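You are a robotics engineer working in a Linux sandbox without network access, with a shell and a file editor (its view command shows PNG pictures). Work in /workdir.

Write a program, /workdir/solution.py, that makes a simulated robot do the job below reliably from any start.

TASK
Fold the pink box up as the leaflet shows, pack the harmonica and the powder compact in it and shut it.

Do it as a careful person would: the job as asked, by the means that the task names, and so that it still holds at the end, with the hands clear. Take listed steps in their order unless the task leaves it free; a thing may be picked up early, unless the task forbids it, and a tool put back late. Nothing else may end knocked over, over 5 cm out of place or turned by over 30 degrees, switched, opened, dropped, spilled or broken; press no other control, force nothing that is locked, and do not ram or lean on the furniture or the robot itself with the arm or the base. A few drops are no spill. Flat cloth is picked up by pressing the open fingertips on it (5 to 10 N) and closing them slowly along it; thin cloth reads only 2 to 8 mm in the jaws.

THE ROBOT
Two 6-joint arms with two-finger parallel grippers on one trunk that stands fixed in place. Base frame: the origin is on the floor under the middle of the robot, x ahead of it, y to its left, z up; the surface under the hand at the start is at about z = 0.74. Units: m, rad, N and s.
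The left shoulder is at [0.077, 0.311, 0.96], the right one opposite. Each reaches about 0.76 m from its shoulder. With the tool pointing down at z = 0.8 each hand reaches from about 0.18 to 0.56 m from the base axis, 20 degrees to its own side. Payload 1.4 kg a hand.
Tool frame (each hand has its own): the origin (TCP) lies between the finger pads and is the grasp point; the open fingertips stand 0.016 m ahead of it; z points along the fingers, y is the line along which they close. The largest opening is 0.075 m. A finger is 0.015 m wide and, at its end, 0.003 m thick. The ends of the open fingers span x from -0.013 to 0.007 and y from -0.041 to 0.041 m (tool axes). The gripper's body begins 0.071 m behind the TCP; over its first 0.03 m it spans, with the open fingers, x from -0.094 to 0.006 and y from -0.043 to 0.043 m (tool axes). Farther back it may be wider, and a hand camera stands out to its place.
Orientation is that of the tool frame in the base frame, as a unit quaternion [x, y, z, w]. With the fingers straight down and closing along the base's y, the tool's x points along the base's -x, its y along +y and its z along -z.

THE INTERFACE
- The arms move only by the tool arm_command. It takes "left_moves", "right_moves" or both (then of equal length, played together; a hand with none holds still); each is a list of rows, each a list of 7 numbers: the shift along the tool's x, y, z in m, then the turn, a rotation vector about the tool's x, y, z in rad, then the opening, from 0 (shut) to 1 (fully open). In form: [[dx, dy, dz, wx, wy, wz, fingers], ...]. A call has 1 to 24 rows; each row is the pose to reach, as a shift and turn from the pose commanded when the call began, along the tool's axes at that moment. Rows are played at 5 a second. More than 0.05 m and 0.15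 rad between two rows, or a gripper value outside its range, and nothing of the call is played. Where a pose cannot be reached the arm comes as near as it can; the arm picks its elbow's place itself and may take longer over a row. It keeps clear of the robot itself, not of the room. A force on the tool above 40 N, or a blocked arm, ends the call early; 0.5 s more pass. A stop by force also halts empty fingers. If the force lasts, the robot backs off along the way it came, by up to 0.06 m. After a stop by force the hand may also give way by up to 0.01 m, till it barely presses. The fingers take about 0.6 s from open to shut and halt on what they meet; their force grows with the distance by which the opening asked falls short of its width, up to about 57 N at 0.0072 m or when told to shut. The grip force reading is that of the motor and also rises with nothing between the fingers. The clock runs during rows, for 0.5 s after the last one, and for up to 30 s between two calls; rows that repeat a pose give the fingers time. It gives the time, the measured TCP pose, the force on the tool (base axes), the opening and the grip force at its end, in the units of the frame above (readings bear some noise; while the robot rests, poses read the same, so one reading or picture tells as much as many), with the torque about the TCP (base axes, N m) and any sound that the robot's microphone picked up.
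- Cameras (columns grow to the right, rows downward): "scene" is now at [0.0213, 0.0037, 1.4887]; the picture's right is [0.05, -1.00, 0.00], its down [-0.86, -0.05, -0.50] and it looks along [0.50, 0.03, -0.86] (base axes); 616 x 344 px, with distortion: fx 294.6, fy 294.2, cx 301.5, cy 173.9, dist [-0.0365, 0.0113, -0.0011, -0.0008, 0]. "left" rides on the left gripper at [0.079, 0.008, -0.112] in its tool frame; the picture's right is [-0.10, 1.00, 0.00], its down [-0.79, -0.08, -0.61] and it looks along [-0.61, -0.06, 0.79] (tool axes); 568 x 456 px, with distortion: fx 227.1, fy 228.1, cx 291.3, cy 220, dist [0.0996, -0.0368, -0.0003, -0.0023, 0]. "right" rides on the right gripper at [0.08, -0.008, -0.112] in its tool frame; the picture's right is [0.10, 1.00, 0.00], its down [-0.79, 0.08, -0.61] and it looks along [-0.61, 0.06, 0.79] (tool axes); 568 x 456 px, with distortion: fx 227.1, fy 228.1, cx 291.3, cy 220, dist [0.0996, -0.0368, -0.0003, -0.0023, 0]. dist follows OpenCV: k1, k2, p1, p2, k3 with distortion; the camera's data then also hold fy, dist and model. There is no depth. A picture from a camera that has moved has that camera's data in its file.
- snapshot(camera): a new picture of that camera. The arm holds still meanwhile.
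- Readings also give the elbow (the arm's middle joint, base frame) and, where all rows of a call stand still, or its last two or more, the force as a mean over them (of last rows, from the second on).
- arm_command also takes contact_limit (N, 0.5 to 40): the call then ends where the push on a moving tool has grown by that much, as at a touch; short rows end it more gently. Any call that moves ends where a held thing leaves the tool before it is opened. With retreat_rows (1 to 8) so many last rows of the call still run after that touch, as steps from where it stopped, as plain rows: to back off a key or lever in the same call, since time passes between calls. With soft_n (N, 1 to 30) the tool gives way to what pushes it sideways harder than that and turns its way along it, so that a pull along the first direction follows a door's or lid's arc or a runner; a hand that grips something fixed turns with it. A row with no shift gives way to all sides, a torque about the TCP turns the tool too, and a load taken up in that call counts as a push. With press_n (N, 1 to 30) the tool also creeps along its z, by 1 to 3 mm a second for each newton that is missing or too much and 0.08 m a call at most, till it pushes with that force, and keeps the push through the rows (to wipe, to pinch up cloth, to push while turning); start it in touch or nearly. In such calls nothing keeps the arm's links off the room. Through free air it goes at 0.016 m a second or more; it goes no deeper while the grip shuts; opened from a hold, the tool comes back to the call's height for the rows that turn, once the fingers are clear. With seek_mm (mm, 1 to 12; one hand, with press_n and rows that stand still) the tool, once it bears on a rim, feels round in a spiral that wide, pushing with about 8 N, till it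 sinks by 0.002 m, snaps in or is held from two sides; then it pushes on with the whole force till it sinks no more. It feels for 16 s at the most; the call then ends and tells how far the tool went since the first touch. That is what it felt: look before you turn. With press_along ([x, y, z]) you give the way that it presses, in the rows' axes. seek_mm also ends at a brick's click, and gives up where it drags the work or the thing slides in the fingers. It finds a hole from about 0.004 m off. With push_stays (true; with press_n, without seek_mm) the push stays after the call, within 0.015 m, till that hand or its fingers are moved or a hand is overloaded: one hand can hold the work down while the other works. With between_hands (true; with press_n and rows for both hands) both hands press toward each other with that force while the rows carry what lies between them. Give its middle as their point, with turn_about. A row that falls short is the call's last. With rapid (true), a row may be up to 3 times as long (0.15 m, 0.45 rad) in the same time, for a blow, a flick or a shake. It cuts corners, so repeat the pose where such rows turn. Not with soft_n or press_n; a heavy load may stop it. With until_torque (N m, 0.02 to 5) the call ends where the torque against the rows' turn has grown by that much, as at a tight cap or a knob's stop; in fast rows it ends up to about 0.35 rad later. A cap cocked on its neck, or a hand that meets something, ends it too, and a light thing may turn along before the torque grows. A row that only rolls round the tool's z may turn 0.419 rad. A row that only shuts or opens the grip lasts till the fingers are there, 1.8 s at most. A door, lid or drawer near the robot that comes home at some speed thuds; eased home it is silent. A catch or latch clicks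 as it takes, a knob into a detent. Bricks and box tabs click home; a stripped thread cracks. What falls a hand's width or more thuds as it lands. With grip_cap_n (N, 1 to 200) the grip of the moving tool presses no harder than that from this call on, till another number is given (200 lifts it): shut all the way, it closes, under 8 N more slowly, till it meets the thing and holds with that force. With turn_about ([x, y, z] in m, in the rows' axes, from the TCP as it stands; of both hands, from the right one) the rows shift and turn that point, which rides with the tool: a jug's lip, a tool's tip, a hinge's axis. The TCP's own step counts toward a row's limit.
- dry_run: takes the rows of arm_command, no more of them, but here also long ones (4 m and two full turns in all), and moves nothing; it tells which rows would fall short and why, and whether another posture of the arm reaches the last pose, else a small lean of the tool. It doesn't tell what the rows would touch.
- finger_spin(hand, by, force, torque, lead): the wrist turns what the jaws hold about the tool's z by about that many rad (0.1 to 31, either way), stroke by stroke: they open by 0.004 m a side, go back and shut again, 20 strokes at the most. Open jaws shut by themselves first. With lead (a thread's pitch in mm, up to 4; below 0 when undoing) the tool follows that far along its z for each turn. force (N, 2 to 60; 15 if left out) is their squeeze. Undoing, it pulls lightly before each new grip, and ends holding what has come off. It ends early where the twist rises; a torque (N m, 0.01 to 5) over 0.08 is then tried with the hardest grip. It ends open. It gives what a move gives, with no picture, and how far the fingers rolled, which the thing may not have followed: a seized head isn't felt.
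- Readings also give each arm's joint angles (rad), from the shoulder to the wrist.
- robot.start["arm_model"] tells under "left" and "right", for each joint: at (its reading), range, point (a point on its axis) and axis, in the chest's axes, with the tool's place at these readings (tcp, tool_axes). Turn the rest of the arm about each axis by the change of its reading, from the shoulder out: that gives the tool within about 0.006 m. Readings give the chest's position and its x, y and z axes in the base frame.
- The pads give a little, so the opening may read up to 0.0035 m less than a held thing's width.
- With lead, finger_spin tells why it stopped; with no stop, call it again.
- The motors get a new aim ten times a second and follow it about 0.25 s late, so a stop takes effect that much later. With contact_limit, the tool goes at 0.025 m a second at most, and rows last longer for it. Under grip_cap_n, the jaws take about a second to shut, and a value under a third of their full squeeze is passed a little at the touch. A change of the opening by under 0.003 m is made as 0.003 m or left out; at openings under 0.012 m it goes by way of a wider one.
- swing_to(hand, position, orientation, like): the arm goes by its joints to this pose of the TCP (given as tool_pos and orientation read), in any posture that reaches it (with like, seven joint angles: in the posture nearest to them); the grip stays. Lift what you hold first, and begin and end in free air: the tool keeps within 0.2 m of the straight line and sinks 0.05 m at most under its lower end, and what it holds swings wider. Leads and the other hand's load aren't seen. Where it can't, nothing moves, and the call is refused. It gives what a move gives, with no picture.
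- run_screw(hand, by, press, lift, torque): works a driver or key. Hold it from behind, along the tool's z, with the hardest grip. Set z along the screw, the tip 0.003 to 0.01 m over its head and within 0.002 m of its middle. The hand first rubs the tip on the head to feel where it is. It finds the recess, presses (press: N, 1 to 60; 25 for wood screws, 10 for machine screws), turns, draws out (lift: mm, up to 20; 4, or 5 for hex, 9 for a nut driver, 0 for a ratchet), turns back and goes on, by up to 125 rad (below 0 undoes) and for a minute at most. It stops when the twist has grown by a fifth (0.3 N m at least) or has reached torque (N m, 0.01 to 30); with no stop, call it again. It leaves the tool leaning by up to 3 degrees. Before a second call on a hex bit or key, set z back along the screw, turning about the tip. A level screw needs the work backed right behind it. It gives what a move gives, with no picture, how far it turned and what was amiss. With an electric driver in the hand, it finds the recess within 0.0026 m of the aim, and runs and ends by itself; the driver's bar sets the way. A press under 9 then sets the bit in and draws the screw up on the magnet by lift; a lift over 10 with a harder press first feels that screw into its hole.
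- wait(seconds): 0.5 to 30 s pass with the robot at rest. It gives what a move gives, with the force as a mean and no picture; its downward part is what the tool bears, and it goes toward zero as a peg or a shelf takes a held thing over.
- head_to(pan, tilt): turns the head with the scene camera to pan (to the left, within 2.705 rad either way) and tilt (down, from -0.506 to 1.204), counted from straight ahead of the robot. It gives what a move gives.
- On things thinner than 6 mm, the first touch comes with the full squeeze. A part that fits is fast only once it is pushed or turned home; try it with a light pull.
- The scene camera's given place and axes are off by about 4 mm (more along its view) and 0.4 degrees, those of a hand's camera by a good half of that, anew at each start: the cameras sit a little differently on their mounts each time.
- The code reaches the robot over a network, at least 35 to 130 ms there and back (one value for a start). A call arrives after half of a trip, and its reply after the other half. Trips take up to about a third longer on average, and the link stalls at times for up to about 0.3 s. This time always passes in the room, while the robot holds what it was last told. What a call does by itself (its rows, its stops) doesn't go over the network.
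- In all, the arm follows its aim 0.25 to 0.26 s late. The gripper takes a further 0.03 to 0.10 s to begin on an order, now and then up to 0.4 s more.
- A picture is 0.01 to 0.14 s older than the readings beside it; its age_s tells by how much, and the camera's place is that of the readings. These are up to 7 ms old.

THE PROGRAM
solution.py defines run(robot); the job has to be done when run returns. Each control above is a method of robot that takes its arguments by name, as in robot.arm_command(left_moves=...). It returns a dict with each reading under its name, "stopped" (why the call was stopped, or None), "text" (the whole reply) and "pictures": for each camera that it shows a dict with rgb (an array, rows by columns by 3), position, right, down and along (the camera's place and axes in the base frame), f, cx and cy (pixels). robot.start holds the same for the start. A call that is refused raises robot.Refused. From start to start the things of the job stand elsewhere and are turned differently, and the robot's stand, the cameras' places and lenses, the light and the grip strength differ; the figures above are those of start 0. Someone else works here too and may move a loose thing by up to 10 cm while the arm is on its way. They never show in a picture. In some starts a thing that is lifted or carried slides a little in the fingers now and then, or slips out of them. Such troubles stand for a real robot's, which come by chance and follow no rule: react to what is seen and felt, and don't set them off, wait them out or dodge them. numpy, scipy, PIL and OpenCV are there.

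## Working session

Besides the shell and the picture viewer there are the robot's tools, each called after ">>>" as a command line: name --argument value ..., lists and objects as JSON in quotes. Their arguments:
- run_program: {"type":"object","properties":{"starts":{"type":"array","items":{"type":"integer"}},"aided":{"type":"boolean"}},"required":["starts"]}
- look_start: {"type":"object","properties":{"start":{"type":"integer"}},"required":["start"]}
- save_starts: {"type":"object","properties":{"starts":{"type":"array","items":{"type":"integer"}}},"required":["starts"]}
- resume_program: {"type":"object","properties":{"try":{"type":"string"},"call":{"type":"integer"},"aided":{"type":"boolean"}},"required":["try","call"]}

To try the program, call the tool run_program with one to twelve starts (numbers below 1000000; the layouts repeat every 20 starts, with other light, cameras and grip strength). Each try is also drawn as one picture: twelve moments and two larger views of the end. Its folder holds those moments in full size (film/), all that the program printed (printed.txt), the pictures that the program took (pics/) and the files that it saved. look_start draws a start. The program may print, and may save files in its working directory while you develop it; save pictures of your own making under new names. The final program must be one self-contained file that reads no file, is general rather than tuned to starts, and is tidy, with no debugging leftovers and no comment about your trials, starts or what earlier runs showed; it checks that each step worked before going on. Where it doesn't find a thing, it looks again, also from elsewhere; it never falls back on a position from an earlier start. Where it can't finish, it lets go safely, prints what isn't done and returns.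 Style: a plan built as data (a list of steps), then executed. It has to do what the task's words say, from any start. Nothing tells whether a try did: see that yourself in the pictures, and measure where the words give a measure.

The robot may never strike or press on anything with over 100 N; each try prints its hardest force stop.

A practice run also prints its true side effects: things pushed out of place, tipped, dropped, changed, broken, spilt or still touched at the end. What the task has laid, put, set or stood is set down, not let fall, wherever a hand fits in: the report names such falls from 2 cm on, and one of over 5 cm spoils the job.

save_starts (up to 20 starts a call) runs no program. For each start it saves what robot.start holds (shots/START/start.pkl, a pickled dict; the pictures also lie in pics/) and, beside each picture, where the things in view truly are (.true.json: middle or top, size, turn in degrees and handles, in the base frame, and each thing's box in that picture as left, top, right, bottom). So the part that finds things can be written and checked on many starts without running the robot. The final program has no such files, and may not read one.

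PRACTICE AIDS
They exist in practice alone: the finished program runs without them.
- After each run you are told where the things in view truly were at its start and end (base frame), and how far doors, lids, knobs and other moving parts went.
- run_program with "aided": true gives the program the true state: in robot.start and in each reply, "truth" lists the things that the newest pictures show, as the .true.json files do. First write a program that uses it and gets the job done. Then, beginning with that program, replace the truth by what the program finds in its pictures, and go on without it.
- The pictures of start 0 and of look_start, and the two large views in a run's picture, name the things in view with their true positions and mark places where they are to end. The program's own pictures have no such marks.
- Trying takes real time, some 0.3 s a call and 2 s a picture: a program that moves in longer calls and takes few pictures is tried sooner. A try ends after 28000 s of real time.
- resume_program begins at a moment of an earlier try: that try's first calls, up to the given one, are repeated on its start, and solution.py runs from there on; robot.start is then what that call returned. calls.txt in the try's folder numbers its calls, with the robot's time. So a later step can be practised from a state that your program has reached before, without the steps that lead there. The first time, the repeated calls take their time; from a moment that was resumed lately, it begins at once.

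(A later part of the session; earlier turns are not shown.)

```bash
cd /workdir; cat src/g_job.py src/k_plan.py
```

```text
# ---------------------------------------------------------------- looking

U, V = np.eye(3)[:2]
# Poses from which a left hand looks at the flat blank: its shift from the blank's middle (m),
# its lean away from the arm's foot and to its left, and its roll (degrees).
SURVEY = [((0.0, 0.09, 0.14), 0, 0, 0), ((0.07, 0.02, 0.07), 35, 0, 55), ((-0.03, 0.03, 0.07), 0, -30, 50),
          ((0.0, 0.0, 0.05), 0, 0, -10), ((0.03, 0.10, 0.07), 10, 25, -40), ((0.0, 0.06, 0.06), -5, -15, -70)]


def leaning(direction, degrees):
    """Points down, leant by so many degrees toward a level direction."""
    return np.sin(np.radians(degrees)) * unit(direction) - np.cos(np.radians(degrees)) * UP


class Job:
    """The robot, what it believes, and its ways to look."""

    def __init__(self, robot):
        self.robot = robot
        self.belief = Belief(robot.start)
        self.hands = Hands(robot, self.belief)
        self.hold = self.work_place = self.sight = self.taken = self.unsettled = None

    def snap(self, camera):
        """Takes a picture. The last sight is kept as (camera, view, the arm's joint readings)."""
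        view = View(self.hands.call("snapshot", camera=camera)["pictures"][camera])
        self.sight = (camera, view, None if camera == "scene" else self.hands.joints(camera))
        return view

    def viewpoint(self):
        return self.belief.camera(*self.sight, self.belief.mean)

    def look(self, camera, widest=10):
        """Updates the belief from a new picture. False if the picture does not fit it."""
        self.snap(camera)
        return self.belief.see(*self.sight, widest)

    def check(self, camera):
        """Looks at a box that may have slid a little; from the head, if a hand's camera makes nothing of it."""
        self.belief.loosen(PART["box"], (0.008, 0.008, 0.05))
        if not (self.look(camera, 16) or self.look("scene", 10)):
            raise Trouble("the box is not where it was")

    def expect(self, name, angle, sigma=3):
        self.belief.reset(FOLD[name], angle, sigma)

    def measure(self, name):
        """Takes from the last picture how far a crease is folded that may stand at any angle."""
        self.expect(name, self.belief.likeliest_fold(*self.sight, name), 8)

    def shows(self, name, rival):
        """Whether the last picture bears out the believed fold of a crease, as against a rival angle."""
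        return self.belief.evidence(*self.sight, name, rival) > -0.2

    def angle(self, name):
        return self.belief.mean[FOLD[name]]

    def on_table(self, at, axes, **more):
        """A hand's pose from a place (m) and axes in the base frame."""
        B, centre = self.belief.box()
        return Pose(B.T @ (at - centre) * 1000, B.T @ axes, **more)


def way_to(job, goal):
    """The shift (box axes, mm) and the turn (rad) that take the box to (x, y, yaw)."""
    B, centre = job.belief.box()
    return B.T @ (np.r_[goal[:2], TABLE] - centre) * 1000, (goal[2] - job.belief.mean[2] + np.pi) % (2 * np.pi) - np.pi


def is_at(job, goal, mm=7, radians=0.06):
    shift, twist = way_to(job, goal)
    return np.linalg.norm(shift) < mm and abs(twist) < radians


def head_views(job):
    """Pictures of the table from the head, turned anew for each, with the arms out of the way."""
    for hand in HANDS:
        job.hands.park(hand)
    for pan, tilt in ((0, 1.1), (0.35, 1.0), (-0.35, 1.0)):
        if not np.allclose(job.hands.reading["head pan, tilt"], (pan, tilt), atol=0.02):
            job.hands.reading = job.hands.call("head_to", pan=pan, tilt=tilt)
        yield job.snap("scene")


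def find_box(job):
    if not any(job.belief.search_box(view) and job.belief.see(*job.sight, 6, 0.3) for view in head_views(job)):
        raise Trouble("the box is not to be seen")


def calibrate(job, hand):
    """Learns an arm's flaws and its camera's mount by looking at the flat blank from several sides."""
    side, views, good = SIDE[hand], [], 0
    before = job.belief.mean.copy(), job.belief.cov.copy()
    for shift, out, across, roll in SURVEY:
        at = np.r_[np.clip(job.belief.box()[1][:2], (0.33, -0.03), (0.37, 0.03)), TABLE] + np.multiply(shift, (1, side, 1))
        ahead = unit((at - job.belief.arms[hand].points[0]) * (1, 1, 0))
        left = np.cross(UP, ahead)
        z = np.tan(np.radians(out)) * ahead + side * np.tan(np.radians(across)) * left - UP
        axes = frame(z, left) @ turn(UP, side * np.radians(roll))
        job.hands.travel(hand, job.on_table(at, axes))
        good += job.look(hand, 32 if good < 2 else 16)
        views.append(job.sight[1])
    job.belief.see_fingertips(hand, views)
    job.hands.park(hand)
    learnt = job.belief.mean.copy(), job.belief.cov.copy()
    job.belief.loosen(PART["box"], FIRST_SIGMA[PART["box"]])
    still = job.look("scene", 10) and is_at(job, learnt[0][PART["box"]], 4, 0.02)
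    job.belief.mean, job.belief.cov = learnt if still and good >= 4 else before
    if not still or good < 4:
        raise Trouble(f"the {hand} camera does not see the blank lie still")


# ---------------------------------------------------------------- the plan

@dataclass(frozen=True, eq=False)
class Step:
    """A function with its arguments, and the step by which the other hand holds the box meanwhile."""
    goal: str
    work: object
    arguments: tuple = ()
    hold: object = None


PIN_INNER = Step("pin the inner wall", pin, ("right", ON_INNER_WALL, 17))
PIN_FRONT = Step("pin the front wall", pin, ("right", ON_FRONT_WALL, 22))
PIN_LID = Step("pin the lid", pin, ("left", ON_LID, 22))
HOLD_SIDE = Step("hold the far side", hold_side, ("left",))
HOLD_FRONT = Step("hold the front wall", hold_front, ("right",))

PLAN = [
    Step("find the box", find_box),
    Step("calibrate the left arm", calibrate, ("left",)),
    Step("calibrate the right arm", calibrate, ("right",)),
    Step("make room for the blank", make_room, ((0.370, 0.002, 23), (0, 0.5, -100))),
    Step("slide the blank into reach", drag, (10,)),
    Step("fold the near side up", fold_lying, ("left", Crease("side-", 40, U), PRESS_SIDE), PIN_INNER),
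    Step("fold the far side up", fold_lying, ("left", Crease("side+", 45, U), PRESS_SIDE), PIN_INNER),
    Step("keep the blank in reach", drag, (14,)),
    Step("lift the inner wall's edge", lift_edge, ("right", Crease("inner", -20, V))),
    Step("fold the far front ear in", fold_ear, ("right", "front ear+", 1, -0.25), PIN_LID),
    Step("fold the near front ear in", fold_ear, ("right", "front ear-", 1, -0.2), PIN_LID),
    Step("fold the near back ear in", flatten_ear, ("left", "back ear-"), PIN_FRONT),
    Step("fold the far back ear in", flatten_ear, ("left", "back ear+"), PIN_FRONT),
    Step("fold the front wall up", raise_front, ("right",), HOLD_SIDE),
    Step("roll the inner wall in", roll_in, ("right",), HOLD_SIDE),
    Step("press the tabs home", seat_tabs, ("right",), HOLD_SIDE),
    Step("make room for the lid", make_room, ((0.372, -0.09, -5), (0, 0.77, 0))),
    Step("fold the near wing", fold_lying, ("left", Crease("wing-", 226, U), PRESS_WING), HOLD_FRONT),
    Step("fold the far wing", fold_lying, ("left", Crease("wing+", 226, U), PRESS_WING), HOLD_FRONT),
    Step("fold the flap", fold_lying, ("left", Crease("flap", -40, V), PRESS_FLAP), HOLD_FRONT),
    Step("raise the back wall and the lid", raise_lid, ("left",), HOLD_FRONT),
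    Step("pack the harmonica", pack, (HARMONICA,)),
    Step("pack the powder compact", pack, (COMPACT,)),
    Step("shut the lid", shut_lid, ("left",), HOLD_FRONT),
]
ATTEMPTS = 3


def free_hands(job):
    """Lays down what is held and takes both hands off the box, the working one first."""
    put_back(job)
    holder = job.hold.arguments[0] if job.hold else "left"
    job.hold = None
    for hand in (OTHER[holder], holder):
        let_go(job, hand)


def carry_out(job, step):
    """Takes the hold that a step asks for, unless the other hand has it already, and does the step."""
    if step.hold is not job.hold or step.hold is None:
        free_hands(job)
        if step.hold:
            step.hold.work(job, *step.hold.arguments)
            job.hold = step.hold
    step.work(job, *step.arguments)


def take_stock(job, step):
    """After trouble: frees the hands, sees anew how the box lies and brings a blank that has strayed back."""
    free_hands(job)
    for hand in HANDS:
        job.hands.aim_afresh(hand)
    find_box(job)
    for argument in step.arguments:
        if isinstance(argument, Crease):
            job.measure(argument.name)
    if job.work_place is not None and job.angle("front") < 10:
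        drag(job, 14)


def achieve(job, step):
    for attempt in range(ATTEMPTS):
        try:
            if attempt:
                take_stock(job, step)
            carry_out(job, step)
            return True
        except (Trouble, job.robot.Refused) as trouble:
            print(f"Trouble while trying to {step.goal}: {trouble}")
    return False


def withdraw(job):
    for _ in range(ATTEMPTS):
        try:
            return free_hands(job)
        except (Trouble, job.robot.Refused) as trouble:
            print(f"Trouble while letting go: {trouble}")


def run(robot):
    job, steps = Job(robot), list(PLAN)
    while steps and achieve(job, steps[0]):
        steps.pop(0)
    withdraw(job)
    print("Not done: " + "; ".join(step.goal for step in steps) if steps else "The box is folded, packed and shut.")
```

```bash
cd /workdir; cat src/f_hands.py src/h_fold.py
```

```text
# ---------------------------------------------------------------- moving the hands

WIDE = 75.0
TIP = 16.0
# A hand that is commanded farther ahead of its place than this (m) is taken for blocked.
LONGEST_LEAD = 0.1
# How far a hand may fall short of a pose, in mm; a degree counts as 1.7 mm.
WORST_MISS = 30
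# An elbow that is straighter than this (rad) has to swing far and fast for a small move of the hand.
BENT_ELBOW = 0.7
STAND_FRONT, STAND_TOP = 0.17, 0.88


class Trouble(Exception):
    """A step did not work."""


@dataclass(frozen=True)
class Pose:
    """Where a hand is to be, in box axes and mm: its `point` (tool axes) is at `at` and pushes with `push` (N)."""
    at: tuple
    axes: np.ndarray
    gap: float = WIDE
    point: tuple = (0, 0, TIP)
    push: tuple = (0, 0, 0)

    def but(self, **changes):
        return replace(self, **changes)

    def shifted(self, shift):
        return self.but(at=np.add(self.at, shift), push=(0, 0, 0))

    def toward(self, other, share):
        def mix(a, b):
            return np.multiply(a, 1 - share) + np.multiply(b, share)
        return Pose(mix(self.at, other.at), self.axes @ from_rotvec(share * to_rotvec(self.axes.T @ other.axes)),
                    mix(self.gap, other.gap), mix(self.point, other.point), mix(self.push, other.push))


def read_pose(reading, hand):
    return Rotation.from_quat(reading[hand + "_orientation"]).as_matrix(), np.array(reading[hand + "_tool_pos"])


def relative_row(origin, command):
    (R, place), (axes, at, gap) = origin, command
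    return [*map(float, R.T @ (at - place)), *map(float, to_rotvec(R.T @ axes)), gap / WIDE]


class Hands:
    """Drives the arms, making up for their flaws, their softness and their joints' friction.

    The robot counts rows from the pose last commanded, which is kept as a hand's `aim`."""

    def __init__(self, robot, belief):
        self.robot, self.belief, self.arms = robot, belief, belief.arms
        self.reading, self.clicks = robot.start, 0
        self.aim = {hand: read_pose(self.reading, hand) for hand in HANDS}
        self.goal, self.load, self.way, self.trim = {}, {}, {}, {}
        self.opening = {hand: min(WIDE, self.gap(hand)) for hand in HANDS}
        self.parking = {hand: arm.solve_afresh(np.diag([-1.0, 1, -1]), np.array([0.3, SIDE[hand] * 0.36, 0.99]))[0]
                        for hand, arm in self.arms.items()}
        for hand in HANDS:
            self.give_up_goal(hand)

    def call(self, control, **arguments):
        """Calls one of the robot's controls and counts the clicks that were heard meanwhile."""
        reply = getattr(self.robot, control)(**arguments)
        self.clicks += "".join(re.findall("heard:.*", reply["text"])).count("click")
        return reply

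    def give_up_goal(self, hand):
        self.goal[hand] = self.joints(hand)
        self.load[hand], self.way[hand], self.trim[hand] = np.zeros((3, 6))

    def joints(self, hand):
        return np.array(self.reading[hand + "_joint angles"])[JOINTS]

    def gap(self, hand):
        return self.reading[hand + "_finger_gap"] * 1000

    def pose(self, hand, point=(0, 0, TIP), q=None):
        """The pose that a hand has, or has at the joint readings q."""
        R, place = self.arms[hand].pose(self.joints(hand) if q is None else q, self.belief.flaw(hand))
        B, centre = self.belief.box()
        return Pose(B.T @ ((place - centre) * 1000 + R @ point), B.T @ R, self.opening[hand], point)

    def solve(self, hand, pose, seed=None):
        """Joint readings for a pose, the joint torques of its push, and the miss in mm."""
        B, centre = self.belief.box()
        R, arm, flaw = B @ pose.axes, self.arms[hand], self.belief.flaw(hand)
        lever = R @ pose.point / 1000
        place = centre + B @ pose.at / 1000 - lever
        q, miss = arm.solve_afresh(R, place, flaw) if seed is None else arm.solve(R, place, seed, flaw)
        force = B @ pose.push
        return q, arm.chain(q)[2].T @ np.r_[force, np.cross(lever, force)], miss * 1000

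    def outward(self, hand, pose):
        """The level direction from an arm's foot to a pose."""
        B, centre = self.belief.box()
        return unit((pose.at + B.T @ (centre - self.arms[hand].points[0]) * 1000) * (1, 1, 0))

    def strain(self, hand, pose):
        """How far (mm) a hand falls short of a pose that lies a little farther out, and how near its joints' ends are."""
        q, _, miss = self.solve(hand, pose.shifted(10 * self.outward(hand, pose)))
        return miss + 20 * max(0.2 - np.minimum(q - self.arms[hand].low, self.arms[hand].high - q).min(), 0)

    def raised(self, hand, pose, mm):
        """A pose so much higher, drawn in toward the arm's foot as far as it takes to keep the elbow bent."""
        poses = [pose.shifted(mm * UP - slope * max(mm - 24, 0) * self.outward(hand, pose)) for slope in (0, 0.15, 0.3, 0.45)]
        return next((higher for higher in poses if self.solve(hand, higher)[0][2] > BENT_ELBOW), poses[-1])

    def command(self, hand):
        """The pose to command so that a hand reaches its goal and pushes with its load; it keeps off the stand."""
        arm, goal = self.arms[hand], self.goal[hand]
        lead = self.load[hand] / STIFFNESS + FRICTION_LAG * self.way[hand] + self.trim[hand]
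        lead = lead * LONGEST_LEAD / max(np.linalg.norm(arm.pose(goal + lead)[1] - arm.pose(goal)[1]), LONGEST_LEAD)
        axes, place = arm.pose(np.clip(goal + lead, arm.low + 0.01, arm.high - 0.01))
        half = self.opening[hand] / 2 + 25
        corners = [(x, side * y, z) for x, y, z in ((0, half, -51), (-90, half, -51), (-8, 43, -70), (98, 0, -122)) for side in (-1, 1)]
        corners = place + np.array(corners) @ axes.T / 1000
        place[0] += STAND_FRONT - corners[corners[:, 2] < STAND_TOP, 0].min(initial=STAND_FRONT)
        return axes, place, self.opening[hand]

    def play(self, paths, **options):
        """Runs, for one hand or both, a path of (joint readings, joint torques, opening in mm)."""
        queue = [{} for _ in max(paths.values(), key=len)]
        for hand, path in paths.items():
            for commands, (q, load, gap) in zip(queue, path + path[-1:] * len(queue)):
                self.way[hand] = np.clip(self.way[hand] + (q - self.goal[hand]) / 0.002, -1, 1)
                self.goal[hand], self.load[hand], self.opening[hand] = q, load, float(np.clip(gap, 0, WIDE))
                commands[hand] = self.command(hand)
        self.send(queue, **options)

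    def next_rows(self, queue):
        """Takes as much from a queue of commands as one call holds, cut into rows that are short enough."""
        last, rows = self.aim, []
        while queue and len(rows) < 24:
            ways = {hand: (to_rotvec(last[hand][0].T @ axes), at - last[hand][1], gap)
                    for hand, (axes, at, gap) in queue[0].items()}
            count = 1 + int(max(max(np.linalg.norm(twist) / 0.143, np.linalg.norm(shift) / 0.047)
                                for twist, shift, _ in ways.values()))
            last = {hand: (last[hand][0] @ from_rotvec(twist / count), last[hand][1] + shift / count, gap)
                    for hand, (twist, shift, gap) in ways.items()}
            rows.append(last)
            if count == 1:
                queue.pop(0)
        return rows

    def send(self, queue, **options):
        """Commands a queue of {hand: (axes, place, opening)}. A stop makes both arms aim at where they are."""
        while queue:
            rows, before = self.next_rows(queue), self.reading
            moving = list(rows[0])
            self.reading = self.call("arm_command", **options, **{
                hand + "_moves": [relative_row(self.aim[hand], row[hand]) for row in rows] for hand in moving})
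            self.aim.update({hand: rows[-1][hand][:2] for hand in moving})
            stopped = self.reading["stopped"]
            if not stopped and "out of reach" not in self.reading["text"]:
                continue
            halted = HANDS if stopped else moving
            for hand in halted:
                self.aim[hand] = read_pose(before, hand)
                if hand in moving or np.linalg.norm(read_pose(self.reading, hand)[1] - self.aim[hand][1]) > 0.006:
                    self.aim_afresh(hand)
            if not stopped or "left the tool" not in stopped:
                for hand in halted:
                    self.give_up_goal(hand)
                raise Trouble(f"the {moving[0]} arm was stopped: {stopped or 'a pose is out of reach'}")
            for hand in HANDS:
                if hand not in moving and self.load[hand].any():
                    self.send([{hand: self.command(hand)}])
            row = re.search(r"row (\d+)", stopped)
            queue = rows[min(int(row[1]) if row else 0, len(rows) - 1):] + queue

    def aim_afresh(self, hand):
        """Commands outright the pose that a hand has, as a stop leaves its aim unknown."""
        self.aim[hand] = read_pose(self.reading, hand)
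        with suppress(self.robot.Refused):
            self.reading = self.call("swing_to", hand=hand, position=self.reading[hand + "_tool_pos"],
                                     orientation=self.reading[hand + "_orientation"],
                                     like=self.reading[hand + "_joint angles"])

    def reach(self, hand, pose, seed=None):
        q, load, miss = self.solve(hand, pose, seed)
        if miss > WORST_MISS:
            raise Trouble(f"a pose is out of the {hand} arm's reach")
        return q, load

    def path(self, hand, poses, mm, degrees):
        """Straight from pose to pose, by at most so many mm and degrees a row."""
        q, load, path = self.goal[hand], self.load[hand], []
        last = self.pose(hand, poses[0].point, q).but(push=poses[0].push)
        for pose in poses:
            count = 1 + int(max(np.linalg.norm(np.subtract(pose.at, last.at)) / mm, abs(pose.gap - last.gap) / 20,
                                np.degrees(np.linalg.norm(to_rotvec(last.axes.T @ pose.axes))) / degrees,
                                abs(self.solve(hand, pose.but(at=last.at, axes=last.axes), q)[1] - load).max() / 2))
            before, first = load, not path
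            for share in np.arange(1, count + 1) / count:
                between = last.toward(pose, share)
                q, load = self.reach(hand, between, q)
                load = before + (load - before) * share if first else load
                path.append((q, load, between.gap))
            last = pose
        return path

    def move(self, hand, *poses, mm=25, degrees=7, rest=0, **options):
        """Goes through the poses and rests for so many rows."""
        path = self.path(hand, poses, mm, degrees)
        self.play({hand: path + path[-1:] * rest}, **options)

    def move_both(self, poses, mm):
        self.play({hand: self.path(hand, [pose], mm[hand], 7) for hand, pose in poses.items()})

    def swing(self, hand, q, gap):
        """Goes by the joints, through free air."""
        count = 2 + int(abs(q - self.goal[hand]).max() / 0.11)
        self.trim[hand] = self.trim[hand] / 2
        self.play({hand: [(step, np.zeros(6), gap) for step in np.linspace(self.goal[hand], q, count + 1)[1:]]})

    def travel(self, hand, pose):
        self.swing(hand, self.reach(hand, pose)[0], pose.gap)

    def learn_trim(self, hand):
        """After a slow move through free air, lets the next moves make up for what this one missed."""
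        self.trim[hand] = self.trim[hand] + 0.5 * np.clip(self.goal[hand] - self.joints(hand), -0.01, 0.01)

    def park(self, hand):
        if abs(self.parking[hand] - self.goal[hand]).max() > 0.05:
            self.swing(hand, self.parking[hand], self.opening[hand])

# ---------------------------------------------------------------- folding

FINGER = 3.0
BITE = 13.0


def crease_keeps(bend):
    """The angle to which a crease springs back from its sharpest bend."""
    return max(0.0, 0.57 * (bend - 12.5))


def touch_down(job, hand, pose, above=12):
    """Lowers a hand gently onto its place and then builds up the pose's push."""
    job.hands.move(hand, pose.shifted(above * UP), mm=14)
    job.hands.learn_trim(hand)
    job.hands.move(hand, pose.shifted(-UP), pose, mm=4)


def carried(pose, shift, twist):
    """A pose that goes along as the box is shifted and turned."""
    return pose.but(at=turn(UP, twist) @ pose.at + shift, axes=turn(UP, twist) @ pose.axes)


ON_INNER_WALL = Pose((-10, -170, CARD), frame(leaning(V, 24), V), 0)
ON_FRONT_WALL = ON_INNER_WALL.but(at=(-10, -124, CARD))
ON_LID = Pose((35, 255, CARD), frame(-UP, V), 0)


DRAG_GRIPS = {"left": ON_LID.but(at=(25, 165, CARD)), "right": ON_FRONT_WALL.but(at=(-40, -120, CARD))}


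def drag_once(job):
    """Slides the blank with each hand's fingertips pressed on one of its ends, the harder the farther that end goes."""
    hands = job.hands
    for hand, grip in DRAG_GRIPS.items():
        hands.travel(hand, grip.shifted(80 * UP))
    job.check("scene")
    shift, twist = way_to(job, job.work_place)
    ways = {hand: carried(grip, shift, twist).at - grip.at for hand, grip in DRAG_GRIPS.items()}
    lengths = {hand: np.linalg.norm(way) + 1 for hand, way in ways.items()}
    longest, pushes = max(lengths.values()), {}
    for hand, grip in DRAG_GRIPS.items():
        press = 2 + 11 * lengths[hand] / longest
        touch_down(job, hand, grip.but(push=-press * UP))
        pushes[hand] = press * (0.5 * ways[hand] / lengths[hand] - UP)
    count = 1 + int(longest / 24)
    for share in np.minimum(np.arange(1, count + 5) / count, 1):
        goals = {hand: carried(grip, share * shift, share * twist).but(push=pushes[hand]) for hand, grip in DRAG_GRIPS.items()}
        hands.move_both(goals, {hand: length / count / 4.5 for hand, length in lengths.items()})
        lags = {hand: (goal.at - hands.pose(hand).at) * (1, 1, 0) for hand, goal in goals.items()}
        if share == 1 and max(map(np.linalg.norm, lags.values())) < 5:
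            break
        pushes = {hand: pushes[hand] + 0.1 * lags[hand] for hand in HANDS}
    for lift in (0, 60):
        hands.move_both({hand: hands.pose(hand).shifted(lift * UP) for hand in HANDS}, dict.fromkeys(HANDS, 20))
    job.belief.reset(PART["box"], job.work_place, (0.01, 0.01, 0.06))
    if not job.look("scene", 10):
        find_box(job)


def drag(job, mm):
    """Slides the blank to its work place, unless it lies within so many mm of it."""
    for _ in range(4):
        if not is_at(job, job.work_place, mm, 0.007 * mm):
            drag_once(job)
    if not is_at(job, job.work_place, 18, 0.12):
        raise Trouble("the box does not slide to where it can be worked on")


class Crease:
    """The crease of a panel whose parent lies flat, as a hand that closes its jaws along `jaws` works it."""

    def __init__(self, name, along, jaws):
        (u, v), (du, dv) = PANELS[name][1:3]
        self.name, self.out, self.jaws = name, np.array([du, dv, 0.0]), np.array(jaws, float)
        self.hinge = np.array([u, along, CARD / 2] if du else [along, v, CARD / 2])
< truncated lines 308-323 >
...card, so far inside the crease."""
        return Pose(self.hinge - inset * self.out + CARD / 2 * UP, self.axes(tilt), gap,
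                    (0, -self.outer * (gap / 2 + FINGER), TIP), -press * UP)

    def by_edge(self, angle, press=0.0, gap=None):
        """The panel's edge lies a little way up the outer pad; the inner fingertip lies on its face."""
        slant = np.radians(min(angle, 90))
        if gap is None:
            gap = min(WIDE, BITE / np.tan(slant) + CARD / np.sin(slant))
        return Pose(self.on_outside(angle, self.width), self.axes(max(angle - 90, 0)), gap,
                    (0, self.outer * gap / 2, TIP - BITE), -press * UP)

    def on_face(self, angle, tilt, gap, press):
        """The outer fingertip presses on the outer face of a panel that is bent over."""
        return Pose(self.on_outside(angle, self.width - BITE), self.axes(tilt), gap,
                    (0, self.outer * gap / 2, TIP), press * leaning(-self.out, 0.5 * (180 - angle)))


def pry_up(job, hand, crease, tilt=23, press=27):
    """Pins the card with one fingertip, grips the lying panel's edge with the other pad and tilts the hand.

    Each stroke starts from what the crease kept of the last. True once two have held."""
    hands, gap, level, strokes = job.hands, 67.5, -3, 0
    inset = gap + FINGER - crease.width
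    tilted = crease.astride(tilt, gap - 6, inset - 3, press)
    for _ in range(5):
        touch_down(job, hand, crease.astride(level, WIDE, inset, press))
        hands.move(hand, crease.astride(level, gap, inset, press).but(gap=gap - 9), rest=3, grip_cap_n=18)
        if hands.reading[hand + "_grip_force"] < 3 and not strokes:
            hands.move(hand, crease.astride(level, WIDE, inset), crease.astride(level, WIDE, inset).shifted(12 * UP))
            level = max(level - 2.5, -8)
            continue
        hands.move(hand, tilted.but(gap=gap - 20), degrees=6)
        strokes += hands.reading[hand + "_grip_force"] > 3
        hands.move(hand, tilted.but(gap=WIDE, push=-12 * UP), rest=1)
        hands.move(hand, crease.astride(tilt, WIDE, inset), crease.astride(tilt / 2, WIDE, inset).shifted(12 * UP))
        if strokes == 2:
            break
    hands.move(hand, crease.hover(), grip_cap_n=200)
    job.expect(crease.name, 7 * strokes, 3)
    return strokes == 2


def pinch_up(job, hand, crease, top):
    """Shuts the jaws on a raised panel, which stands it up, and bends it on to `top`. True if they hold it."""
    angle = job.angle(crease.name)
    touch_down(job, hand, crease.by_edge(angle, gap=WIDE).shifted(8 * crease.out), above=25)
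    poses = [crease.by_edge(a, 6) for a in (angle, 30, 40, 50, 65, 90, top) if a >= angle]
    job.hands.move(hand, *[pose.but(gap=max(pose.gap - 5, 0)) for pose in poses], mm=6, degrees=5, rest=1)
    return job.hands.gap(hand) > 0.8


# How a bent panel is pressed down: its angle, the hand's tilt, the jaws' gap and the push.
PRESS_SIDE = ((136, 44, 0, 19.5), (141, 42, 14, 22), (149, 20, 26, 24.5), (157, 4, 28, 26))
PRESS_WING = ((130, 38, 0, 8), (139, 34, 14, 9), (156, 16, 26, 10), (176, 2, 28, 18))
PRESS_FLAP = ((134, 40, 0, 4), (134, 36, 14, 3))


def press_flat(job, hand, crease, pressing):
    """Bends a raised panel over, presses it down and lets it rise again slowly. False if the jaws missed it."""
    if not pinch_up(job, hand, crease, pressing[0][0] - 4):
        job.hands.move(hand, job.hands.pose(hand).but(gap=WIDE), crease.hover(90))
        return False
    bend = pressing[-1][0]
    kept = crease_keeps(bend) + 5
    for row in pressing:
        job.hands.move(hand, crease.on_face(*row), mm=6, degrees=4, rest=1)
    last = crease.on_face(kept - 16, 0, 28, 0)
    job.hands.move(hand, *[crease.on_face(a, 0, 28, 0) for a in np.linspace(bend - 12, kept - 16, 5)], mm=10)
    job.hands.move(hand, last.shifted(35 * UP), crease.hover(kept))
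    job.expect(crease.name, kept)
    for name in CREASES:
        if PANELS[name][0] == crease.name:
            job.expect(name, -17)
    return True


def fold_lying(job, hand, crease, pressing):
    """Folds a panel that lies on the table: pries it up, then presses it flat so that it stays upright."""
    job.hands.travel(hand, crease.hover(100))
    for _ in range(4):
        job.hands.move(hand, crease.hover(job.angle(crease.name)))
        job.check(hand)
        if job.angle(crease.name) < 24:
            if not pry_up(job, hand, crease):
                continue
            job.check(hand)
        if press_flat(job, hand, crease, pressing):
            job.check(hand)
            if job.shows(crease.name, 10):
                return
        job.expect(crease.name, 18, 8)
    raise Trouble(f"the {crease.name} panel does not stay up")


def lift_edge(job, hand, crease):
    """Pries the inner wall up a little, so that a finger gets under its edge."""
    job.hands.travel(hand, crease.hover().shifted(70 * UP))
    job.hands.move(hand, crease.hover())
    job.check(hand)
    if not pry_up(job, hand, crease, 38, 22):
        raise Trouble("the inner wall does not come off the table")
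    job.expect(crease.name, 20, 5)


def on_panel(angles, name, spot, pointing, face, gap=0.0, press=0.0):
    """Fingertips at a spot of a panel, pointing along it, with the tool's y out of its inner (1) or outer (-1) face."""
    R, t = panel_poses(angles)[name]
    return Pose(R @ (*spot, CARD / 2) + t, R @ frame((*pointing, 0), face * UP), gap, push=-press * UP)


def back_off(pose, mm):
    return pose.shifted(-mm * pose.axes[:, 2])


def pin(job, hand, pose, press):
    """Holds the card down on the table with the shut fingertips."""
    job.hands.travel(hand, pose.shifted(110 * UP))
    touch_down(job, hand, pose.but(push=-press * UP))


def fold_ear(job, hand, name, face, slant):
    """Pinches an ear from above and twists it well past its place."""
    side, (u, v), (_, dv), _ = PANELS[name]
    s, stands, splay, top = np.sign(u), job.angle(side), job.angle(name), 163

    def grip(ear, wall=88, gap=0.0):
        return on_panel({**job.belief.angles(), side: wall, name: ear}, name, (s * 123, v + dv * 38), (-s, dv * slant), face, gap)

    def around(ear):
        return grip(ear, gap=45).but(at=grip(ear, stands).at)

    job.hands.travel(hand, around(splay / 2).shifted(85 * UP))
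    job.hands.move(hand, around(splay / 2).shifted(40 * UP))
    job.check(hand)
    job.hands.move(hand, around(splay / 2), mm=14)
    job.hands.move(hand, grip(0), mm=4, rest=1)
    job.hands.move(hand, *[grip(ear) for ear in np.linspace(0, top, 7)[1:]], rest=1)
    held = job.hands.gap(hand) > 0.8
    kept = crease_keeps(top)
    job.hands.move(hand, grip(110), grip(kept), around(kept), around(kept).shifted(85 * UP), mm=14)
    if not held:
        raise Trouble(f"the {name} slipped from the jaws")
    job.expect(name, kept)
    job.check(hand)


def flatten_ear(job, hand, name):
    """Sweeps a back ear round with one finger and squeezes it against its side wall, so that it stays square."""
    side, (u, v), _, _ = PANELS[name]
    s, height = np.sign(u), 36
    root = s * (81.5 + height / np.tan(np.radians(job.angle(side))))

    def finger(inward, behind, gap, push=(0, 0)):
        axes = frame(leaning(-V, 14) + 0.008 * max(4 - inward, 0) * s * U, U)
        return Pose((root - s * inward, v + behind, height), axes, gap, (0, -s * gap / 2, TIP), (-s * push[0], push[1], push[1]))

    job.hands.travel(hand, finger(-32, 44, 0).shifted(90 * UP))
    job.hands.move(hand, finger(-32, 44, 0).shifted(45 * UP))
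    job.check(hand)
    job.hands.move(hand, finger(-32, 44, 0), finger(-8, 44, 0), finger(10, 42, 0, (1.7, -1)), finger(32, 30, 0, (0.5, -2)),
                   finger(34, 26, 66, (0, -2.3)), finger(33, 0, 62, (0, -2.5)), finger(25, -26, 52, (0, -1.5)), mm=10)
    shut = finger(0, -28, 0).but(at=(s * 80, v - 28, height))
    job.hands.move(hand, shut, mm=4, rest=2)
    held = job.hands.gap(hand) > 4
    job.hands.move(hand, finger(16, -28, 18), finger(38, -12, 41), finger(40, 12, 48), finger(40, 12, 60).shifted(40 * UP),
                   finger(40, -40, 60).shifted(40 * UP), finger(40, -40, 60), mm=12)
    job.hands.move(hand, finger(50, -40, 44, (2, 0)), mm=4, rest=1)
    job.hands.move(hand, finger(40, -40, 66), finger(40, -40, 66).shifted(70 * UP), mm=12)
    if not held:
        raise Trouble(f"the {name} slipped from the finger")
    job.expect(name, crease_keeps(175))
    job.expect(side, 87)
    job.check(hand)


def side_grip(job, wall, gap=0.0, press=0.0):
    return on_panel({**job.belief.angles(), "side+": wall}, "side+", (122, 30), (-1, -0.85), -1, gap, press)


def hold_side(job, hand):
    """Pinches the far side wall, as it leans, and presses the box onto the table."""
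    around = side_grip(job, 87, 70)
    job.hands.travel(hand, around.shifted(90 * UP))
    job.hands.move(hand, around.shifted(40 * UP))
    job.check(hand)
    job.hands.move(hand, around, mm=14)
    job.hands.move(hand, side_grip(job, 87), rest=2)
    if job.hands.gap(hand) < 0.8:
        raise Trouble("the jaws missed the side wall")
    job.hands.move(hand, side_grip(job, 90.5, 0, 16))


def let_go(job, hand):
    """Takes a hand's push off, opens jaws that hold card, lifts the hand clear and parks it."""
    pose = job.hands.pose(hand)
    holding = job.hands.gap(hand) > pose.gap + 0.8
    rise = max(125 - pose.at[2], 40 * holding) * UP
    if rise[2] > 10:
        free = pose.but(gap=job.hands.gap(hand) + 32) if holding else pose
        job.hands.move(hand, pose, free, rest=1, grip_cap_n=200)
        job.hands.move(hand, free.shifted(0.6 * rise), free.shifted(rise + 30 * SIDE[hand] * V))
    job.hands.park(hand)


ALONG_FRONT = -38


def raise_front(job, hand):
    """Pinches the pried inner wall and carries the front wall up by it, with little bend between the two."""
    def grip(front, bend, gap=0.0):
        angles = {**job.belief.angles(), "front": front, "rim": 0.15 * bend, "inner": 0.85 * bend}
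        return on_panel(angles, "inner", (ALONG_FRONT, -200 + BITE), (0, 1), 1, gap)

    def under_edge(front, bend, gap):
        pose = grip(front, bend)
        return Pose(back_off(pose, BITE).at, slanted, gap, (0, -gap / 2 - CARD / 2, TIP - BITE - 2))

    slanted = frame(leaning(V, 42), V)
    outside = Pose((ALONG_FRONT, -210, 2), slanted, 40, (0, -20, TIP))
    job.hands.travel(hand, outside.shifted(110 * UP))
    job.hands.move(hand, outside.shifted(50 * UP))
    job.check(hand)
    touch_down(job, hand, outside)
    job.hands.move(hand, outside.shifted(19 * V), under_edge(1, 24, 30), under_edge(5, 32, 12), grip(10, 38), mm=6, rest=1)
    job.hands.move(hand, *[grip(front, 40 - 0.25 * front) for front in (24, 38, 52, 66, 78)], mm=10, rest=1)
    held = job.hands.gap(hand) > 0.8
    job.hands.move(hand, grip(60, 20), grip(40, 20), grip(40, 20, 36), back_off(grip(40, 20, 36), 35), mm=12)
    if not held:
        raise Trouble("the jaws missed the inner wall")


def on_inner_wall(front, rim, inner, reach, tilt, gap, ahead, down):
    """The leading fingertip on the inner wall's outer face, `reach` beyond its crease, pushing ahead and down."""
    R, t = panel_poses({**dict.fromkeys(CREASES, 0), "front": front, "rim": rim, "inner": inner})["inner"]
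    return Pose(R @ (ALONG_FRONT, -142.5 - reach, 0) + t, frame(leaning(V, tilt), V), gap,
                (0, gap / 2 + FINGER / 2, TIP), ahead * V - down * UP)


# The inner wall is pushed close to its crease, so that the narrow rim bends first.
UPRIGHT = [(50, 3, 26, 16, 45, 50, 1.5, 0), (65, 3, 29, 15, 45, 50, 2, 0), (80, 4, 32, 15, 45, 44, 2.5, 0.5)]
ROLL_OVER = [(90, 8, 40, 15, 48, 36, 6, 4), (90, 22, 45, 15, 48, 30, 6.5, 7.5), (90, 48, 45, 16, 36, 25, 4.5, 9),
             (90, 72, 45, 18, 24, 23, 3, 9), (90, 90, 47, 23, 10, 23, 2, 7)]
ROLL_DOWN = [(90, 90, 56, 32, 2, 26, 2, 5), (90, 90, 62, 45, 0, 30, 2, 4), (90, 90, 65, 54, 0, 32, 2, 2)]


def roll_in(job, hand):
    """Pushes the front wall upright, rolls the inner wall in over the ears and squeezes it home."""
    def push(rows):
        for row in rows:
            job.hands.move(hand, on_inner_wall(*row), mm=8)

    start = on_inner_wall(34, 2, 22, 16, 45, 50, 0, 0)
    job.hands.move(hand, start.shifted((0, -55, 45)), start.shifted((0, -35, 0)), start.shifted((0, -8, 0)), mm=14)
    push(UPRIGHT)
    for name, angle, sigma in zip(("front", "rim", "inner"), UPRIGHT[-1], (8, 2, 6)):
        job.expect(name, angle, sigma)
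    job.check(hand)
    push(ROLL_OVER)
    job.hands.move(OTHER[hand], side_grip(job, 88.7, 0, 16))
    push(ROLL_DOWN)
    job.hands.move(hand, astride_front(8), astride_front(0), mm=4, rest=2)
    for name, angle in (("front", 90), ("rim", 88), ("inner", 92)):
        job.expect(name, angle, 0.5)


def astride_front(gap, height=11):
    """The jaws about the double wall, leant so that the other hand has room on the rim."""
    return Pose((ALONG_FRONT, -73, height), frame(leaning(U, 25), V), gap)


def holds_front(job, hand):
    return 6 < job.hands.gap(hand) < 12


def clasp_front(job, hand):
    """Shuts a double wall that has sprung open: one finger stands the front wall up, the other sweeps the inner in."""
    def outside(v, height, tilt, gap, ahead=0.0):
        return Pose((ALONG_FRONT, v, height), frame(leaning(V, tilt), V), gap, (0, -gap / 2, TIP), ahead * V)

    job.hands.travel(hand, outside(-150, 130, 45, 66))
    job.hands.move(hand, outside(-150, 30, 45, 66))
    job.hands.move(hand, outside(-110, 30, 45, 66), outside(-80, 40, 45, 66, 2.5), outside(-79, 38, 20, 52, 2.5),
                   outside(-79, 24, 5, 42, 2.5), outside(-79, 14, 0, 36, 2), mm=8)
    job.hands.move(hand, astride_front(8), astride_front(0), mm=4, rest=2)


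ON_RIM = Pose((62, -71, 63), frame(-0.33 * U - 0.55 * V - UP, U + 0.5 * V), 0)


def seat_tabs(job, hand):
    """The other hand presses on the rim while the jaws ease off the double wall, till both tabs have clicked home."""
    hands, helper = job.hands, OTHER[hand]
    if not holds_front(job, hand):
        clasp_front(job, hand)
    if not holds_front(job, hand):
        raise Trouble("the inner wall does not lie against the front wall")
    job.hold = None
    let_go(job, helper)
    hands.travel(helper, ON_RIM.shifted((0, 70, 80)))
    hands.move(helper, ON_RIM.shifted((0, 15, 30)))
    job.check(helper)
    grip = hands.pose(hand)
    touch_down(job, helper, ON_RIM.but(push=-8 * UP))
    for press in (20, 24, 26, 26, 26):
        if hands.clicks < 2:
            hands.move(hand, grip, rest=2)
            hands.move(helper, ON_RIM.but(push=-press * UP), rest=1)
            hands.move(hand, grip.but(gap=10), grip.but(gap=10), grip.but(gap=16), rest=1)
    hands.move(helper, ON_RIM, ON_RIM.shifted(15 * UP), ON_RIM.shifted((0, 70, 80)))
    hands.park(helper)
    hands.move(hand, grip.but(gap=40), grip.but(gap=44).shifted(80 * UP))
    if not hands.clicks:
        raise Trouble("the tabs do not click home")
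```

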